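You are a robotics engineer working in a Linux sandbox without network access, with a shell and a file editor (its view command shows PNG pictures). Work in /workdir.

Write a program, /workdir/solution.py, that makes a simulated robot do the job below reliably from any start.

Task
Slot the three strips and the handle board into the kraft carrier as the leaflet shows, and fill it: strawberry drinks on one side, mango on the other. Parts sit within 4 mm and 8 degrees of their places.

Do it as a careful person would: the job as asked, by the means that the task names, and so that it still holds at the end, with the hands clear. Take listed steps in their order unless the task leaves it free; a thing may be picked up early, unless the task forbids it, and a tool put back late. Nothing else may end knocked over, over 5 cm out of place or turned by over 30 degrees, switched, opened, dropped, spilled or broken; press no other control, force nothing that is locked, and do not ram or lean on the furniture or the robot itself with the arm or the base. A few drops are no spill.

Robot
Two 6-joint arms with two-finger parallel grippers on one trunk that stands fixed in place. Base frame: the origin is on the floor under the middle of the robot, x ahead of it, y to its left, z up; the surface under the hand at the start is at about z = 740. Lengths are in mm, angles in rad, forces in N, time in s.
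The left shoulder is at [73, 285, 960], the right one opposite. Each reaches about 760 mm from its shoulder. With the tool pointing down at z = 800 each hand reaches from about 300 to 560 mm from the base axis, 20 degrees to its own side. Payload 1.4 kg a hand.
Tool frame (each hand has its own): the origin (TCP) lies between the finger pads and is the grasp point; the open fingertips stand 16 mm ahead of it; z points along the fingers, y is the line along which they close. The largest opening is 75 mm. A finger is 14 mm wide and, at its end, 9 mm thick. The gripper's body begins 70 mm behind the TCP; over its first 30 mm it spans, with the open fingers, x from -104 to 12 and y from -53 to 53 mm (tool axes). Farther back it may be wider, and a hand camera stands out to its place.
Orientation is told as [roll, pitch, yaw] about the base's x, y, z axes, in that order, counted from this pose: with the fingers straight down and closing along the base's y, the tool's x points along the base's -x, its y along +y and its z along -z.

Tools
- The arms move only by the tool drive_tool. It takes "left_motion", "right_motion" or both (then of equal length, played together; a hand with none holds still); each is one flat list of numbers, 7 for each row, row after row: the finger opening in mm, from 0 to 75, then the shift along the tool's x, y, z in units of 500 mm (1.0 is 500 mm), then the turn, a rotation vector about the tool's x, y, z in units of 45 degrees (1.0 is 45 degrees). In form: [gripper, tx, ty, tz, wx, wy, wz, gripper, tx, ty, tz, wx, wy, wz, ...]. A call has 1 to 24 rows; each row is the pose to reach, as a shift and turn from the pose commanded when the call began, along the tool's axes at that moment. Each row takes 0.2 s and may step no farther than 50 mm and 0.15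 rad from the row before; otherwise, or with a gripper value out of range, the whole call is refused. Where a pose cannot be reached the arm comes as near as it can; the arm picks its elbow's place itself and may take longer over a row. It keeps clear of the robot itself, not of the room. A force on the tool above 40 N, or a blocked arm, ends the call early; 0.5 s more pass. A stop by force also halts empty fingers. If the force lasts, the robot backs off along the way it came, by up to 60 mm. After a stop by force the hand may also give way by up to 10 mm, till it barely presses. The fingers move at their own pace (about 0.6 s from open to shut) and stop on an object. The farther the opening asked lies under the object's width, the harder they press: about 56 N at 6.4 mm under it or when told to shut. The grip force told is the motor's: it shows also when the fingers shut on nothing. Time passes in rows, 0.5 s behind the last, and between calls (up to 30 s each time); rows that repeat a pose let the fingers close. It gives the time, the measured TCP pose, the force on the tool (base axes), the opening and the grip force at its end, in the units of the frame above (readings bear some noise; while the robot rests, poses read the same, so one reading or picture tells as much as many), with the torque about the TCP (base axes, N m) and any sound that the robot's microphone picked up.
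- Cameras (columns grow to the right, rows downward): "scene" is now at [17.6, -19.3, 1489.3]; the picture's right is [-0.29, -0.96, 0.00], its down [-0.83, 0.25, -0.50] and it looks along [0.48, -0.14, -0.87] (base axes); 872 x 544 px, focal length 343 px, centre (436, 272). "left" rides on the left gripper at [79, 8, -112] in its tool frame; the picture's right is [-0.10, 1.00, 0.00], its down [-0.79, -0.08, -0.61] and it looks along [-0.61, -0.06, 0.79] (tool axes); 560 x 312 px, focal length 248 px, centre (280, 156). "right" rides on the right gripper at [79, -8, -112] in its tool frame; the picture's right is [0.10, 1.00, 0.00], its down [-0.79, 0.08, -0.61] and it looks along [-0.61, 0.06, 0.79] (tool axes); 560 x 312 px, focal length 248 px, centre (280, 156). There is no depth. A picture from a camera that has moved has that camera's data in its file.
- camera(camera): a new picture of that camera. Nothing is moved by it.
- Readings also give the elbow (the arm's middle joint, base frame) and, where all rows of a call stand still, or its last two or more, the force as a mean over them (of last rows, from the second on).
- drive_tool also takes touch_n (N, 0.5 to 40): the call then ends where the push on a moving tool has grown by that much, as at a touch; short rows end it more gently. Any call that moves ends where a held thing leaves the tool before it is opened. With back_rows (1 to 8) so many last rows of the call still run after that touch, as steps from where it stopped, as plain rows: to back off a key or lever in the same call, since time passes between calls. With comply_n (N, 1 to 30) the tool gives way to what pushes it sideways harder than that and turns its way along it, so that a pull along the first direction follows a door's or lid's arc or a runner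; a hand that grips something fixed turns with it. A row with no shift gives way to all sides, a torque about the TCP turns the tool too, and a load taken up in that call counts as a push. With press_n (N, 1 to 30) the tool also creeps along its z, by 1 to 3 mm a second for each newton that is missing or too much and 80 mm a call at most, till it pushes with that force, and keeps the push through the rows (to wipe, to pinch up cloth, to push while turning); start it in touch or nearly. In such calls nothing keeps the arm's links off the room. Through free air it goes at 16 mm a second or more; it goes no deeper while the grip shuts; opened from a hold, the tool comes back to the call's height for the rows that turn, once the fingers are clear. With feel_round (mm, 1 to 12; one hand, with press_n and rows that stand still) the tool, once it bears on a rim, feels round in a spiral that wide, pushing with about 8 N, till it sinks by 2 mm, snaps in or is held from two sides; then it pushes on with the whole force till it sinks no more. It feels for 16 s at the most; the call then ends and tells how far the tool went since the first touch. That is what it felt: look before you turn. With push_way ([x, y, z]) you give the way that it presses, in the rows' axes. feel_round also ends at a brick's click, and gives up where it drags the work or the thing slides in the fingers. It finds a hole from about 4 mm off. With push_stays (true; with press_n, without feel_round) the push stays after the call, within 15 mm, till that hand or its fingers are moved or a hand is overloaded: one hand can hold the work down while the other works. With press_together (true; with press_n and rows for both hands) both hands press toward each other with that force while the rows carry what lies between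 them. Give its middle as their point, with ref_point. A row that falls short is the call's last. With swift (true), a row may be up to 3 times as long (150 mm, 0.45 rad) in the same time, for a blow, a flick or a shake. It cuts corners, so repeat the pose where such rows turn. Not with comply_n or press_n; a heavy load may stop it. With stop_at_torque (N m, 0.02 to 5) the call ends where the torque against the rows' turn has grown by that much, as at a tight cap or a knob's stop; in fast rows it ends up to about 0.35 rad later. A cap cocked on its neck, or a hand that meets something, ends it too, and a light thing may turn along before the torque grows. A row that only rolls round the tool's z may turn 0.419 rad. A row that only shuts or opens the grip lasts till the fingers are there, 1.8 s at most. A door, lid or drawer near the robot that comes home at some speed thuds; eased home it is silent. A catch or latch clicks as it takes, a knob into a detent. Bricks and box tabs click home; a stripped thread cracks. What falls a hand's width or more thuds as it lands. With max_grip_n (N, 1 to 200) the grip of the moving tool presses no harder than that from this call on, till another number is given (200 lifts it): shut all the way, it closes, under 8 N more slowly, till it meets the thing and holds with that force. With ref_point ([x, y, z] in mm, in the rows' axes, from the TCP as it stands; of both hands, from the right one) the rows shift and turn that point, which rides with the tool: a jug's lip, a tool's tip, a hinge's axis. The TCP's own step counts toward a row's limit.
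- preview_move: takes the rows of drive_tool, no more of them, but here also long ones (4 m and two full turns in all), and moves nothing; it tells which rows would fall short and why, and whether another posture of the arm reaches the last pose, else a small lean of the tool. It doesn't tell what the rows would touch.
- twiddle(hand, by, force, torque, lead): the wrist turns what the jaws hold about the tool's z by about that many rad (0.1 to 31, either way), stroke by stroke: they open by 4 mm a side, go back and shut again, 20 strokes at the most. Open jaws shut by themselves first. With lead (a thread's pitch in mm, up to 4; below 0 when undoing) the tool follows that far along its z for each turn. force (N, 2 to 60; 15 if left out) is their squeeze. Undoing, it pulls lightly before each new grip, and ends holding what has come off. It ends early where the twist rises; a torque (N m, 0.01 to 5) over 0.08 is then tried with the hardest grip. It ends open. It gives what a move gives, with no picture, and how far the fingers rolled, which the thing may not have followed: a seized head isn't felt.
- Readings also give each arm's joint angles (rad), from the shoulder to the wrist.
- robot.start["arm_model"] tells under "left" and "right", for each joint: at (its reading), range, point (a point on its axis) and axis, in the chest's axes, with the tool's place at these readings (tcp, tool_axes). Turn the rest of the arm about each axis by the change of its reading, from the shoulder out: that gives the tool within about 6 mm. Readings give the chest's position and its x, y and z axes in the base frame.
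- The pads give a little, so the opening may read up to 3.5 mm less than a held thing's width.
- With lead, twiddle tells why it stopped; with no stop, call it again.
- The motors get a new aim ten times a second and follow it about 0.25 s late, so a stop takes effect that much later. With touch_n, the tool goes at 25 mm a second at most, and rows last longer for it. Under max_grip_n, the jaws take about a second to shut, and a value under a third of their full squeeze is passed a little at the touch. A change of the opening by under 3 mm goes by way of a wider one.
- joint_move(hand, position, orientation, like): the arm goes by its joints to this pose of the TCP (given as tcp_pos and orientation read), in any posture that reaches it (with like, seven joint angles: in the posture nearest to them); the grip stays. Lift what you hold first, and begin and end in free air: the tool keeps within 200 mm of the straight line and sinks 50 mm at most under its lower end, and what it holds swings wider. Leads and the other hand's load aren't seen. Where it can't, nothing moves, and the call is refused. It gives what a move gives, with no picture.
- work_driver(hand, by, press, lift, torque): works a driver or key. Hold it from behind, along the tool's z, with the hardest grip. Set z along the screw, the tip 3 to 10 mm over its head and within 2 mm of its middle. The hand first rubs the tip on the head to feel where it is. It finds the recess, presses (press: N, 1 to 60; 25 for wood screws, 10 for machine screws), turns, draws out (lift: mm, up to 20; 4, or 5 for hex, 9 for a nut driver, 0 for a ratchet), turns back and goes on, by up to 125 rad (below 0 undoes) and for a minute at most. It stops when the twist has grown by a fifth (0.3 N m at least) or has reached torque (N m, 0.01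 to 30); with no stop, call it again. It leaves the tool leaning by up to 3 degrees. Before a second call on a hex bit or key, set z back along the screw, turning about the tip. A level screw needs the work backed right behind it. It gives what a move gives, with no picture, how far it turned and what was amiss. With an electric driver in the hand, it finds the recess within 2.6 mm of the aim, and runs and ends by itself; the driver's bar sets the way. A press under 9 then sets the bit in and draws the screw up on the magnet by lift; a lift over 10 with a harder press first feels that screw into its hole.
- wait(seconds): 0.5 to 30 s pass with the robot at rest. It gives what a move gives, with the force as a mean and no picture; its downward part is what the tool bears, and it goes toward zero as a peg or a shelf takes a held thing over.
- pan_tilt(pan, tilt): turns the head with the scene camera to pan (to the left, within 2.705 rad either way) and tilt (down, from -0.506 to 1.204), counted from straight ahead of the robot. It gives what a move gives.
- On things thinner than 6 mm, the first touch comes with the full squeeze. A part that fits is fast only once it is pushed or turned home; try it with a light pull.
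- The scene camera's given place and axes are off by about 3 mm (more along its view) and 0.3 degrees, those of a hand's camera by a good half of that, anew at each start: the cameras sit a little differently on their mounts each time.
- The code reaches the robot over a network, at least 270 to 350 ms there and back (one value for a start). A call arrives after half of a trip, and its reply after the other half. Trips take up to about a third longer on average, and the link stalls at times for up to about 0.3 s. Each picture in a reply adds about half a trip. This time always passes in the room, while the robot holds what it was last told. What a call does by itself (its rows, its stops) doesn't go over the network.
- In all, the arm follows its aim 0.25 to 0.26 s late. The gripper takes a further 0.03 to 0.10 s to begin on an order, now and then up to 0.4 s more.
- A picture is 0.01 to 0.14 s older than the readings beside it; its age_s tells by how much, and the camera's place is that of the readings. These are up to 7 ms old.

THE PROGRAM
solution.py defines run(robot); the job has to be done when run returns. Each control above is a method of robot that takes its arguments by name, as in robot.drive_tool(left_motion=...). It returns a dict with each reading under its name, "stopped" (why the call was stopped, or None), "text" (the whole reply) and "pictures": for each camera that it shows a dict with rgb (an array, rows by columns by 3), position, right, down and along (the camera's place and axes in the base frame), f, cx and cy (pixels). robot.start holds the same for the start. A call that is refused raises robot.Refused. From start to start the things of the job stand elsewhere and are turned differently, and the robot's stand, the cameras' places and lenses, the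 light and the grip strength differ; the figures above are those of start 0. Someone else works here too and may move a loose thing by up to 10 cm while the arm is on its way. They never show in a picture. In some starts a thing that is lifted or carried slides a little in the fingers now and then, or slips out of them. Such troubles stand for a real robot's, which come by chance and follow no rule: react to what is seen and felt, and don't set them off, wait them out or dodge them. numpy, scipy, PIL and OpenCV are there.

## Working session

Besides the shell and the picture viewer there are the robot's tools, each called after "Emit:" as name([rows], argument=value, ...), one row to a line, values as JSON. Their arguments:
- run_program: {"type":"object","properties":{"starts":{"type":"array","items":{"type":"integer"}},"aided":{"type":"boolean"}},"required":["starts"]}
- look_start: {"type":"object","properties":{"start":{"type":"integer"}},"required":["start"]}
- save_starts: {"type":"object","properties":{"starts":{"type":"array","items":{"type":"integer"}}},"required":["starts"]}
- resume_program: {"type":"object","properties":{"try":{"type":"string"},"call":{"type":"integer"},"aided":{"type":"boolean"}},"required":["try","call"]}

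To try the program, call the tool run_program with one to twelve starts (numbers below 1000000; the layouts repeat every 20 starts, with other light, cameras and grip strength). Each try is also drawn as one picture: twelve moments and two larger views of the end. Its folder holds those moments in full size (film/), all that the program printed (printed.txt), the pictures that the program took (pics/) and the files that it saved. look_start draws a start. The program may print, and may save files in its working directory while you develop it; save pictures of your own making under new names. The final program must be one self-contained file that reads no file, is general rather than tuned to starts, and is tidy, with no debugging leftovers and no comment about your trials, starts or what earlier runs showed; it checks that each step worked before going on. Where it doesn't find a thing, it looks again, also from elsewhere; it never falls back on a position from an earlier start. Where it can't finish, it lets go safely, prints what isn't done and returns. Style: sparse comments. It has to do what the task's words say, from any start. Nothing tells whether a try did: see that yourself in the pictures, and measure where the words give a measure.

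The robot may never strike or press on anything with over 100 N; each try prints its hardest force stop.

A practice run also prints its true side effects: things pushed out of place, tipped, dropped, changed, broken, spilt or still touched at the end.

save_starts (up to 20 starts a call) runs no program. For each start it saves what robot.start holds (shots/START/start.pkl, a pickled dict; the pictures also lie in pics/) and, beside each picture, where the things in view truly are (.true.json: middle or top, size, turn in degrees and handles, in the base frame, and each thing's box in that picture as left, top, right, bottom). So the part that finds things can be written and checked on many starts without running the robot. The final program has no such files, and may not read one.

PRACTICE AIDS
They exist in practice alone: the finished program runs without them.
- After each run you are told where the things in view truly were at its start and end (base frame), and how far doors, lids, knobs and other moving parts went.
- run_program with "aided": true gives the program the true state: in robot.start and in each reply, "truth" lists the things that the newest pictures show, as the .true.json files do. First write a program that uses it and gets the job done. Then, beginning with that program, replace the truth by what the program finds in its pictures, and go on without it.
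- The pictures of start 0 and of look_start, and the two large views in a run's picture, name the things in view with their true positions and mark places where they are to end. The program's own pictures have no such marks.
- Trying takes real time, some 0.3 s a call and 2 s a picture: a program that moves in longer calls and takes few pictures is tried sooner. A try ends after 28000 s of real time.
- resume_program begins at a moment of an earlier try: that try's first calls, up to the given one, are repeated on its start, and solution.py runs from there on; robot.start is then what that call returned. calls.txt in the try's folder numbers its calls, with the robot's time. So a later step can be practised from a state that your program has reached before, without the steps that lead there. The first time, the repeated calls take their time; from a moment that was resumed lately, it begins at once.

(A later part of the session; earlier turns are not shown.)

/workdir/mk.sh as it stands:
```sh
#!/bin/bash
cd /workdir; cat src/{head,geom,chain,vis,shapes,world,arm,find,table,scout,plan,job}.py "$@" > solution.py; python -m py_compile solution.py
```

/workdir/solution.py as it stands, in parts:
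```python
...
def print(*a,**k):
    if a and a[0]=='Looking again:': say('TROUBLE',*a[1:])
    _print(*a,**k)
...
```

Emit:
run_program(starts=[120,121,122,123,124,125,126,127,128,129], aided=true)

```text
start 120: the program ran to its end; ended at 789 s after 372 calls; force stops 0; side effects: none; picture: runs/053_start120/film.png
truly, at the start (base frame, mm): kraft drinks carrier middle [392.0, -45.0, 765.0], turned -90.0 degrees; cross strip middle [370.0, 135.0, 771.0], turned -90.0 degrees; cross strip middle [415.0, 135.0, 771.0], turned -90.0 degrees; cross strip middle [460.0, 135.0, 771.0], turned -90.0 degrees; handle board middle [537.0, 80.0, 798.0], turned -90.0 degrees; strawberry drink middle [362.0, -185.0, 782.0], turned -90.0 degrees; strawberry drink middle [416.0, -306.0, 782.0], turned -98.0 degrees; strawberry drink middle [498.0, -318.0, 782.0], turned -32.0 degrees; strawberry drink middle [524.0, -184.0, 782.0], turned 15.0 degrees; mango drink middle [380.0, -246.0, 782.0], turned 85.0 degrees; mango drink middle [511.0, -61.0, 782.0], turned -149.0 degrees; mango drink middle [483.0, -249.0, 782.0], turned -146.0 degrees; mango drink middle [433.0, -183.0, 782.0], turned -93.0 degrees; double-sided tape roll middle [395.0, -425.0, 752.0], turned -90.0 degrees; narrow hub middle [515.0, -450.0, 793.0], turned -90.0 degrees; leaflet middle [665.0, -59.0, 873.0], turned -90.0 degrees
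truly, at the end (base frame, mm): kraft drinks carrier middle [388.0, -38.0, 765.0], turned -89.0 degrees; cross strip middle [388.0, 6.0, 771.0], turned 1.0 degrees; cross strip middle [389.0, -38.0, 771.0], turned 1.0 degrees; cross strip middle [389.0, -82.0, 771.0], turned 1.0 degrees; handle board middle [389.0, -38.0, 798.0], turned -89.0 degrees; strawberry drink middle [367.0, -16.0, 786.0], turned -33.0 degrees; strawberry drink middle [367.0, -60.0, 786.0], turned -105.0 degrees; strawberry drink middle [370.0, -104.0, 786.0], turned 8.0 degrees; strawberry drink middle [367.0, 27.0, 786.0], turned 134.0 degrees; mango drink middle [409.0, -61.0, 786.0], turned 79.0 degrees; mango drink middle [411.0, 27.0, 786.0], turned -139.0 degrees; mango drink middle [411.0, -102.0, 786.0], turned -174.0 degrees; mango drink middle [411.0, -17.0, 786.0], turned -107.0 degrees; double-sided tape roll middle [395.0, -425.0, 752.0], turned -90.0 degrees; tape dispenser middle [424.0, -590.0, 785.0], turned -90.0 degrees; narrow hub middle [515.0, -450.0, 793.0], turned -90.0 degrees
The carrier is built and filled.
seated 12 cpu 205

start 121: the program ran to its end; ended at 822 s after 400 calls; force stops 0; side effects: none; picture: runs/053_start121/film.png
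truly, at the start (base frame, mm): kraft drinks carrier middle [290.0, 20.0, 765.0], turned -91.0 degrees; cross strip middle [270.0, 185.0, 771.0], turned -90.0 degrees; cross strip middle [315.0, 185.0, 771.0], turned -90.0 degrees; cross strip middle [360.0, 185.0, 771.0], turned -90.0 degrees; handle board middle [437.0, 130.0, 798.0], turned -90.0 degrees; strawberry drink middle [392.0, -19.0, 782.0], turned 147.0 degrees; strawberry drink middle [410.0, -266.0, 782.0], turned 19.0 degrees; strawberry drink middle [249.0, -268.0, 782.0], turned -4.0 degrees; strawberry drink middle [426.0, -92.0, 782.0], turned -103.0 degrees; mango drink middle [257.0, -146.0, 782.0], turned -68.0 degrees; mango drink middle [332.0, -158.0, 782.0], turned -66.0 degrees; mango drink middle [335.0, -273.0, 782.0], turned -16.0 degrees; mango drink middle [406.0, -153.0, 782.0], turned 4.0 degrees; double-sided tape roll middle [295.0, -375.0, 752.0], turned -90.0 degrees; narrow hub middle [415.0, -400.0, 793.0], turned -90.0 degrees; leaflet middle [578.0, -7.0, 873.0], turned -90.0 degrees
truly, at the end (base frame, mm): kraft drinks carrier middle [292.0, 17.0, 765.0], turned -91.0 degrees; cross strip middle [293.0, 61.0, 771.0], turned -1.0 degrees; cross strip middle [292.0, 17.0, 771.0], turned -1.0 degrees; cross strip middle [292.0, -26.0, 771.0], turned -1.0 degrees; handle board middle [293.0, 17.0, 798.0], turned -91.0 degrees; strawberry drink middle [269.0, -49.0, 786.0], turned 146.0 degrees; strawberry drink middle [271.0, -5.0, 786.0], turned 179.0 degrees; strawberry drink middle [270.0, 38.0, 786.0], turned -179.0 degrees; strawberry drink middle [273.0, 82.0, 786.0], turned -97.0 degrees; mango drink middle [314.0, -48.0, 786.0], turned -47.0 degrees; mango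 drink middle [316.0, 82.0, 786.0], turned -50.0 degrees; mango drink middle [314.0, 39.0, 786.0], turned -21.0 degrees; mango drink middle [315.0, -4.0, 786.0], turned -14.0 degrees; double-sided tape roll middle [295.0, -375.0, 752.0], turned -90.0 degrees; narrow hub middle [415.0, -400.0, 793.0], turned -90.0 degrees; tape dispenser middle [324.0, -540.0, 785.0], turned -90.0 degrees
The carrier is built and filled.
seated 12 cpu 201

start 122: the program ran to its end; ended at 738 s after 358 calls; force stops 0; side effects: none; picture: runs/053_start122/film.png
truly, at the start (base frame, mm): kraft drinks carrier middle [423.0, 74.0, 765.0], turned -87.0 degrees; cross strip middle [370.0, 235.0, 771.0], turned -90.0 degrees; cross strip middle [415.0, 235.0, 771.0], turned -90.0 degrees; cross strip middle [460.0, 235.0, 771.0], turned -90.0 degrees; handle board middle [537.0, 180.0, 798.0], turned -90.0 degrees; strawberry drink middle [421.0, -86.0, 782.0], turned 165.0 degrees; strawberry drink middle [577.0, -206.0, 782.0], turned -144.0 degrees; strawberry drink middle [365.0, -221.0, 782.0], turned -1.0 degrees; strawberry drink middle [520.0, -39.0, 782.0], turned -92.0 degrees; mango drink middle [368.0, -154.0, 782.0], turned -79.0 degrees; mango drink middle [311.0, 73.0, 782.0], turned -21.0 degrees; mango drink middle [490.0, -178.0, 782.0], turned -30.0 degrees; mango drink middle [483.0, -109.0, 782.0], turned -90.0 degrees; double-sided tape roll middle [395.0, -325.0, 752.0], turned -90.0 degrees; narrow hub middle [515.0, -350.0, 793.0], turned -90.0 degrees; tape dispenser middle [424.0, -490.0, 785.0], turned -90.0 degrees
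truly, at the end (base frame, mm): kraft drinks carrier middle [422.0, 75.0, 765.0], turned -87.0 degrees; cross strip middle [420.0, 119.0, 771.0], turned 3.0 degrees; cross strip middle [422.0, 75.0, 771.0], turned 3.0 degrees; cross strip middle [424.0, 32.0, 771.0], turned 4.0 degrees; handle board middle [422.0, 75.0, 798.0], turned -87.0 degrees; strawberry drink middle [397.0, 139.0, 786.0], turned 175.0 degrees; strawberry drink middle [401.0, 96.0, 786.0], turned -155.0 degrees; strawberry drink middle [402.0, 52.0, 786.0], turned 57.0 degrees; strawberry drink middle [405.0, 8.0, 786.0], turned -75.0 degrees; mango drink middle [442.0, 97.0, 786.0], turned -20.0 degrees; mango drink middle [444.0, 56.0, 786.0], turned 22.0 degrees; mango drink middle [441.0, 143.0, 786.0], turned 0.0 degrees; mango drink middle [446.0, 11.0, 786.0], turned -138.0 degrees; double-sided tape roll middle [395.0, -325.0, 752.0], turned -90.0 degrees; tape dispenser middle [424.0, -490.0, 785.0], turned -90.0 degrees; narrow hub middle [515.0, -350.0, 793.0], turned -90.0 degrees
truly, parts that move: light switch rocker turns from -7 (shut) to 7 (open) degrees: 7 at the start, 7 to 7 on the way, 7 at the end
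The carrier is built and filled.
seated 12 cpu 186

start 123: the program ran to its end; ended at 743 s after 338 calls; force stops 0; side effects: none; picture: runs/053_start123/film.png
truly, at the start (base frame, mm): kraft drinks carrier middle [306.0, 44.0, 765.0], turned -88.0 degrees; cross strip middle [270.0, 235.0, 771.0], turned -90.0 degrees; cross strip middle [315.0, 235.0, 771.0], turned -90.0 degrees; cross strip middle [360.0, 235.0, 771.0], turned -90.0 degrees; handle board middle [437.0, 180.0, 798.0], turned -90.0 degrees; strawberry drink middle [402.0, 72.0, 782.0], turned 2.0 degrees; strawberry drink middle [369.0, -99.0, 782.0], turned -46.0 degrees; strawberry drink middle [328.0, -213.0, 782.0], turned 42.0 degrees; strawberry drink middle [220.0, -23.0, 782.0], turned 179.0 degrees; mango drink middle [420.0, 0.0, 782.0], turned -53.0 degrees; mango drink middle [255.0, -160.0, 782.0], turned 31.0 degrees; mango drink middle [416.0, -177.0, 782.0], turned 94.0 degrees; mango drink middle [485.0, -199.0, 782.0], turned -148.0 degrees; double-sided tape roll middle [295.0, -325.0, 752.0], turned -90.0 degrees; leaflet middle [568.0, 94.0, 873.0], turned -91.0 degrees; narrow hub middle [415.0, -350.0, 793.0], turned -90.0 degrees
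truly, at the end (base frame, mm): kraft drinks carrier middle [307.0, 44.0, 765.0], turned -89.0 degrees; cross strip middle [307.0, 87.0, 771.0], turned 1.0 degrees; cross strip middle [308.0, 44.0, 771.0], turned 1.0 degrees; cross strip middle [309.0, 0.0, 771.0], turned 1.0 degrees; handle board middle [308.0, 43.0, 798.0], turned -88.0 degrees; strawberry drink middle [287.0, -23.0, 786.0], turned -90.0 degrees; strawberry drink middle [285.0, 109.0, 786.0], turned -35.0 degrees; strawberry drink middle [286.0, 65.0, 786.0], turned -171.0 degrees; strawberry drink middle [285.0, 23.0, 786.0], turned 56.0 degrees; mango drink middle [328.0, 64.0, 786.0], turned -89.0 degrees; mango drink middle [330.0, -22.0, 786.0], turned 51.0 degrees; mango drink middle [331.0, 23.0, 786.0], turned 79.0 degrees; mango drink middle [326.0, 107.0, 786.0], turned -113.0 degrees; tape dispenser middle [324.0, -490.0, 785.0], turned -90.0 degrees; double-sided tape roll middle [295.0, -325.0, 752.0], turned -90.0 degrees; narrow hub middle [415.0, -350.0, 793.0], turned -90.0 degrees
The carrier is built and filled.
seated 12 cpu 179

start 124: the program ran to its end; ended at 703 s after 329 calls; force stops 0; side effects: none; picture: runs/053_start124/film.png
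truly, at the start (base frame, mm): kraft drinks carrier middle [369.0, -96.0, 765.0], turned -136.0 degrees; cross strip middle [320.0, 85.0, 771.0], turned -90.0 degrees; cross strip middle [365.0, 85.0, 771.0], turned -90.0 degrees; cross strip middle [410.0, 85.0, 771.0], turned -90.0 degrees; handle board middle [487.0, 30.0, 798.0], turned -90.0 degrees; strawberry drink middle [467.0, -395.0, 782.0], turned -66.0 degrees; strawberry drink middle [414.0, -232.0, 782.0], turned -66.0 degrees; strawberry drink middle [389.0, -301.0, 782.0], turned -155.0 degrees; strawberry drink middle [477.0, -247.0, 782.0], turned 176.0 degrees; mango drink middle [300.0, -315.0, 782.0], turned 97.0 degrees; mango drink middle [301.0, -228.0, 782.0], turned -84.0 degrees; mango drink middle [360.0, -375.0, 782.0], turned 16.0 degrees; mango drink middle [476.0, -312.0, 782.0], turned 0.0 degrees; double-sided tape roll middle [345.0, -475.0, 752.0], turned -90.0 degrees; narrow hub middle [465.0, -500.0, 793.0], turned -90.0 degrees; leaflet middle [625.0, -46.0, 873.0], turned -89.0 degrees
truly, at the end (base frame, mm): kraft drinks carrier middle [369.0, -92.0, 765.0], turned -136.0 degrees; cross strip middle [400.0, -62.0, 771.0], turned -46.0 degrees; cross strip middle [369.0, -92.0, 771.0], turned -47.0 degrees; cross strip middle [338.0, -122.0, 771.0], turned -47.0 degrees; handle board middle [369.0, -93.0, 798.0], turned -136.0 degrees; strawberry drink middle [402.0, -31.0, 786.0], turned 29.0 degrees; strawberry drink middle [338.0, -90.0, 786.0], turned 57.0 degrees; strawberry drink middle [369.0, -62.0, 786.0], turned -22.0 degrees; strawberry drink middle [307.0, -120.0, 786.0], turned 167.0 degrees; mango drink middle [370.0, -122.0, 786.0], turned 54.0 degrees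; mango drink middle [431.0, -64.0, 786.0], turned -103.0 degrees; mango drink middle [399.0, -94.0, 786.0], turned -19.0 degrees; mango drink middle [337.0, -154.0, 786.0], turned -71.0 degrees; double-sided tape roll middle [345.0, -475.0, 752.0], turned -90.0 degrees; narrow hub middle [465.0, -500.0, 793.0], turned -90.0 degrees; tape dispenser middle [374.0, -640.0, 785.0], turned -90.0 degrees
truly, parts that move: light switch rocker turns from -7 (shut) to 7 (open) degrees: 7 at the start, 7 to 7 on the way, 7 at the end
The carrier is built and filled.
seated 12 cpu 198

start 125: the program ran to its end; ended at 734 s after 360 calls; force stops 0; side effects: none; picture: runs/053_start125/film.png
truly, at the start (base frame, mm): kraft drinks carrier middle [413.0, -79.0, 765.0], turned -87.0 degrees; cross strip middle [370.0, 85.0, 771.0], turned -90.0 degrees; cross strip middle [415.0, 85.0, 771.0], turned -90.0 degrees; cross strip middle [460.0, 85.0, 771.0], turned -90.0 degrees; handle board middle [537.0, 30.0, 798.0], turned -90.0 degrees; strawberry drink middle [323.0, -170.0, 782.0], turned -68.0 degrees; strawberry drink middle [428.0, -378.0, 782.0], turned 72.0 degrees; strawberry drink middle [431.0, -297.0, 782.0], turned -31.0 degrees; strawberry drink middle [500.0, -259.0, 782.0], turned 124.0 degrees; mango drink middle [347.0, -239.0, 782.0], turned 72.0 degrees; mango drink middle [509.0, -110.0, 782.0], turned 12.0 degrees; mango drink middle [499.0, -173.0, 782.0], turned -97.0 degrees; mango drink middle [502.0, -410.0, 782.0], turned 39.0 degrees; double-sided tape roll middle [395.0, -475.0, 752.0], turned -90.0 degrees; narrow hub middle [515.0, -500.0, 793.0], turned -90.0 degrees; leaflet middle [663.0, -87.0,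 873.0], turned -87.0 degrees
truly, at the end (base frame, mm): kraft drinks carrier middle [415.0, -81.0, 765.0], turned -88.0 degrees; cross strip middle [413.0, -38.0, 771.0], turned 3.0 degrees; cross strip middle [415.0, -81.0, 771.0], turned -178.0 degrees; cross strip middle [417.0, -124.0, 771.0], turned -178.0 degrees; handle board middle [415.0, -81.0, 798.0], turned -87.0 degrees; strawberry drink middle [389.0, -19.0, 786.0], turned 37.0 degrees; strawberry drink middle [398.0, -147.0, 786.0], turned 124.0 degrees; strawberry drink middle [394.0, -103.0, 786.0], turned -36.0 degrees; strawberry drink middle [393.0, -59.0, 786.0], turned 125.0 degrees; mango drink middle [434.0, -17.0, 786.0], turned 92.0 degrees; mango drink middle [439.0, -144.0, 786.0], turned -25.0 degrees; mango drink middle [439.0, -102.0, 786.0], turned -111.0 degrees; mango drink middle [436.0, -59.0, 786.0], turned 58.0 degrees; double-sided tape roll middle [395.0, -475.0, 752.0], turned -90.0 degrees; narrow hub middle [515.0, -500.0, 793.0], turned -90.0 degrees; tape dispenser middle [424.0, -640.0, 785.0], turned -90.0 degrees
truly, parts that move: light switch rocker turns from -7 (shut) to 7 (open) degrees: 7 at the start, 7 to 7 on the way, 7 at the end
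The carrier is built and filled.
seated 12 cpu 210

start 126: the program ran to its end; ended at 868 s after 396 calls; force stops 0; side effects: none; picture: runs/053_start126/film.png
truly, at the start (base frame, mm): kraft drinks carrier middle [305.0, 50.0, 765.0], turned -90.0 degrees; cross strip middle [270.0, 235.0, 771.0], turned -90.0 degrees; cross strip middle [315.0, 235.0, 771.0], turned -90.0 degrees; cross strip middle [360.0, 235.0, 771.0], turned -90.0 degrees; handle board middle [437.0, 180.0, 798.0], turned -90.0 degrees; strawberry drink middle [406.0, -134.0, 782.0], turned -87.0 degrees; strawberry drink middle [249.0, -84.0, 782.0], turned -17.0 degrees; strawberry drink middle [263.0, -147.0, 782.0], turned 98.0 degrees; strawberry drink middle [396.0, -72.0, 782.0], turned -12.0 degrees; mango drink middle [410.0, 17.0, 782.0], turned -114.0 degrees; mango drink middle [220.0, -3.0, 782.0], turned 98.0 degrees; mango drink middle [333.0, -156.0, 782.0], turned -108.0 degrees; mango drink middle [494.0, -212.0, 782.0], turned -173.0 degrees; double-sided tape roll middle [295.0, -325.0, 752.0], turned -90.0 degrees; narrow hub middle [415.0, -350.0, 793.0], turned -90.0 degrees; leaflet middle [575.0, 50.0, 873.0], turned -90.0 degrees
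truly, at the end (base frame, mm): kraft drinks carrier middle [305.0, 49.0, 765.0], turned -90.0 degrees; cross strip middle [305.0, 92.0, 771.0], turned 0.0 degrees; cross strip middle [305.0, 49.0, 771.0], turned -1.0 degrees; cross strip middle [305.0, 6.0, 771.0], turned 0.0 degrees; handle board middle [305.0, 49.0, 798.0], turned -90.0 degrees; strawberry drink middle [283.0, 70.0, 786.0], turned 53.0 degrees; strawberry drink middle [285.0, -15.0, 786.0], turned -20.0 degrees; strawberry drink middle [284.0, 114.0, 786.0], turned 122.0 degrees; strawberry drink middle [283.0, 27.0, 786.0], turned 119.0 degrees; mango drink middle [325.0, -15.0, 786.0], turned -111.0 degrees; mango drink middle [326.0, 28.0, 786.0], turned 124.0 degrees; mango drink middle [328.0, 71.0, 786.0], turned -136.0 degrees; mango drink middle [328.0, 115.0, 786.0], turned -169.0 degrees; tape dispenser middle [324.0, -490.0, 785.0], turned -90.0 degrees; double-sided tape roll middle [295.0, -325.0, 752.0], turned -90.0 degrees; narrow hub middle [415.0, -350.0, 793.0], turned -90.0 degrees
truly, parts that move: door lever turns from 0 (shut) to 40 (open) degrees: -0 at the start, -0 to -0 on the way, -0 at the end
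Looking again: the hand does not get to a part
The carrier is built and filled.
seated 12 cpu 206

start 127: the program ran to its end; ended at 738 s after 361 calls; force stops 0; side effects: none; picture: runs/053_start127/film.png
truly, at the start (base frame, mm): kraft drinks carrier middle [320.0, -19.0, 765.0], turned -91.0 degrees; cross strip middle [270.0, 135.0, 771.0], turned -90.0 degrees; cross strip middle [315.0, 135.0, 771.0], turned -90.0 degrees; cross strip middle [360.0, 135.0, 771.0], turned -90.0 degrees; handle board middle [437.0, 80.0, 798.0], turned -90.0 degrees; strawberry drink middle [223.0, -109.0, 782.0], turned -74.0 degrees; strawberry drink middle [316.0, -300.0, 782.0], turned -25.0 degrees; strawberry drink middle [245.0, -193.0, 782.0], turned 112.0 degrees; strawberry drink middle [384.0, -352.0, 782.0], turned -175.0 degrees; mango drink middle [417.0, -78.0, 782.0], turned -116.0 degrees; mango drink middle [469.0, -308.0, 782.0], turned -31.0 degrees; mango drink middle [325.0, -214.0, 782.0], turned -76.0 degrees; mango drink middle [387.0, -215.0, 782.0], turned -177.0 degrees; double-sided tape roll middle [295.0, -425.0, 752.0], turned -90.0 degrees; narrow hub middle [415.0, -450.0, 793.0], turned -90.0 degrees; leaflet middle [565.0, -37.0, 873.0], turned -93.0 degrees
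truly, at the end (base frame, mm): kraft drinks carrier middle [320.0, -18.0, 765.0], turned -90.0 degrees; cross strip middle [321.0, 25.0, 771.0], turned -1.0 degrees; cross strip middle [320.0, -18.0, 771.0], turned 0.0 degrees; cross strip middle [320.0, -62.0, 771.0], turned 0.0 degrees; handle board middle [320.0, -18.0, 798.0], turned -91.0 degrees; strawberry drink middle [299.0, -40.0, 786.0], turned 133.0 degrees; strawberry drink middle [298.0, 46.0, 786.0], turned 102.0 degrees; strawberry drink middle [300.0, 2.0, 786.0], turned -121.0 degrees; strawberry drink middle [298.0, -83.0, 786.0], turned -125.0 degrees; mango drink middle [343.0, -39.0, 786.0], turned -151.0 degrees; mango drink middle [342.0, -82.0, 786.0], turned -33.0 degrees; mango drink middle [343.0, 3.0, 786.0], turned -93.0 degrees; mango drink middle [344.0, 45.0, 786.0], turned -145.0 degrees; double-sided tape roll middle [295.0, -425.0, 752.0], turned -90.0 degrees; narrow hub middle [415.0, -450.0, 793.0], turned -90.0 degrees; tape dispenser middle [324.0, -590.0, 785.0], turned -90.0 degrees
truly, parts that move: light switch rocker turns from -7 (shut) to 7 (open) degrees: 7 at the start, 7 to 7 on the way, 7 at the end
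The carrier is built and filled.
seated 12 cpu 175

start 128: the program ran to its end; ended at 906 s after 429 calls; force stops 0; side effects: none; picture: runs/053_start128/film.png
truly, at the start (base frame, mm): kraft drinks carrier middle [442.0, 12.0, 765.0], turned -104.0 degrees; cross strip middle [370.0, 185.0, 771.0], turned -90.0 degrees; cross strip middle [415.0, 185.0, 771.0], turned -90.0 degrees; cross strip middle [460.0, 185.0, 771.0], turned -90.0 degrees; handle board middle [537.0, 130.0, 798.0], turned -90.0 degrees; strawberry drink middle [356.0, -133.0, 782.0], turned -98.0 degrees; strawberry drink middle [511.0, -127.0, 782.0], turned -108.0 degrees; strawberry drink middle [395.0, -269.0, 782.0], turned -12.0 degrees; strawberry drink middle [434.0, -139.0, 782.0], turned 119.0 degrees; mango drink middle [544.0, -60.0, 782.0], turned 92.0 degrees; mango drink middle [358.0, -193.0, 782.0], turned 28.0 degrees; mango drink middle [422.0, -204.0, 782.0], turned 168.0 degrees; mango drink middle [468.0, -280.0, 782.0], turned 174.0 degrees; tape dispenser middle [424.0, -540.0, 785.0], turned -90.0 degrees; double-sided tape roll middle [395.0, -375.0, 752.0], turned -90.0 degrees; narrow hub middle [515.0, -400.0, 793.0], turned -90.0 degrees
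truly, at the end (base frame, mm): kraft drinks carrier middle [443.0, 15.0, 765.0], turned -104.0 degrees; cross strip middle [454.0, 58.0, 771.0], turned -14.0 degrees; cross strip middle [443.0, 15.0, 771.0], turned -14.0 degrees; cross strip middle [432.0, -27.0, 771.0], turned 165.0 degrees; handle board middle [443.0, 15.0, 798.0], turned -105.0 degrees; strawberry drink middle [439.0, 84.0, 786.0], turned -97.0 degrees; strawberry drink middle [406.0, -41.0, 786.0], turned -149.0 degrees; strawberry drink middle [429.0, 42.0, 786.0], turned -37.0 degrees; strawberry drink middle [418.0, -1.0, 786.0], turned 126.0 degrees; mango drink middle [481.0, 72.0, 786.0], turned 96.0 degrees; mango drink middle [450.0, -52.0, 786.0], turned -22.0 degrees; mango drink middle [459.0, -10.0, 786.0], turned 143.0 degrees; mango drink middle [470.0, 31.0, 786.0], turned 160.0 degrees; double-sided tape roll middle [395.0, -375.0, 752.0], turned -90.0 degrees; tape dispenser middle [424.0, -540.0, 785.0], turned -90.0 degrees; narrow hub middle [515.0, -400.0, 793.0], turned -90.0 degrees
call 144 stopped: stopped in row 8 (left hand): the held thing left the tool; the commanded pose is now the measured one
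Looking again: a part slipped out of the fingers
call 216 stopped: stopped in row 8 (left hand): the held thing left the tool; the commanded pose is now the measured one
Looking again: a part slipped out of the fingers
The carrier is built and filled.
seated 12 cpu 224

start 129: the program ran to its end; ended at 758 s after 369 calls; force stops 0; side effects: none; picture: runs/053_start129/film.png
truly, at the start (base frame, mm): kraft drinks carrier middle [374.0, 8.0, 765.0], turned -90.0 degrees; cross strip middle [320.0, 185.0, 771.0], turned -90.0 degrees; cross strip middle [365.0, 185.0, 771.0], turned -90.0 degrees; cross strip middle [410.0, 185.0, 771.0], turned -90.0 degrees; handle board middle [487.0, 130.0, 798.0], turned -90.0 degrees; strawberry drink middle [283.0, -96.0, 782.0], turned 142.0 degrees; strawberry drink middle [444.0, -205.0, 782.0], turned -109.0 degrees; strawberry drink middle [306.0, -225.0, 782.0], turned -21.0 degrees; strawberry drink middle [458.0, -310.0, 782.0], turned -77.0 degrees; mango drink middle [290.0, 23.0, 782.0], turned -102.0 degrees; mango drink middle [414.0, -139.0, 782.0], turned -56.0 degrees; mango drink middle [377.0, -252.0, 782.0], turned -8.0 degrees; mango drink middle [597.0, -237.0, 782.0], turned 59.0 degrees; tape dispenser middle [374.0, -540.0, 785.0], turned -90.0 degrees; double-sided tape roll middle [345.0, -375.0, 752.0], turned -90.0 degrees; narrow hub middle [465.0, -400.0, 793.0], turned -90.0 degrees
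truly, at the end (base frame, mm): kraft drinks carrier middle [366.0, 13.0, 765.0], turned -90.0 degrees; cross strip middle [366.0, 57.0, 771.0], turned 0.0 degrees; cross strip middle [366.0, 13.0, 771.0], turned 1.0 degrees; cross strip middle [366.0, -30.0, 771.0], turned 0.0 degrees; handle board middle [366.0, 13.0, 798.0], turned -90.0 degrees; strawberry drink middle [344.0, 78.0, 786.0], turned 160.0 degrees; strawberry drink middle [345.0, -51.0, 786.0], turned -82.0 degrees; strawberry drink middle [344.0, 34.0, 786.0], turned 119.0 degrees; strawberry drink middle [344.0, -9.0, 786.0], turned -73.0 degrees; mango drink middle [389.0, -53.0, 786.0], turned -95.0 degrees; mango drink middle [388.0, -7.0, 786.0], turned -79.0 degrees; mango drink middle [389.0, 35.0, 786.0], turned -15.0 degrees; mango drink middle [389.0, 78.0, 786.0], turned 90.0 degrees; double-sided tape roll middle [345.0, -375.0, 752.0], turned -90.0 degrees; tape dispenser middle [374.0, -540.0, 785.0], turned -90.0 degrees; narrow hub middle [465.0, -400.0, 793.0], turned -90.0 degrees
The carrier is built and filled.
seated 12 cpu 199
```

```bash
cd /workdir && ./mk.sh && cp solution.py old/final_candidate2.py && awk 'length>120' solution.py | wc -l; wc -l solution.py; grep -n "#" solution.py; grep -nE "open\(|pickle|truth|print\(|import " solution.py; python -m pyflakes solution.py 2>&1 | head; python - <<'E'
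import re,collections
s=open('/workdir/solution.py').read()
names=re.findall(r'^\s*(?:def|class) (\w+)',s,re.M)
print([n for n in set(names) if len(re.findall(r'\b%s\b'%n,s))<2])
E
```

```text
0
2339 solution.py
548:# A finger in the tool frame, y counted outward from its pad: what its camera sees of it, and its sections along z.
1732:SHORTS = np.array([0.0, 16.0])  # a hand that can't get down behind the handle lets a bottle slide the last bit
2159:            if part.shape is BOTTLE:  # its label may catch on the side that it is pressed against
6:import heapq
7:from collections import Counter, namedtuple
8:from functools import cached_property
10:import cv2
11:import numpy as np
12:from scipy.optimize import linear_sum_assignment
13:from scipy.spatial.transform import Rotation
2305:                print('Looking again:', trouble)
2331:        print(f'Not in place: {listed}' if undone else 'The carrier is built and filled.')
python3.13: No module named pyflakes
['run']
```

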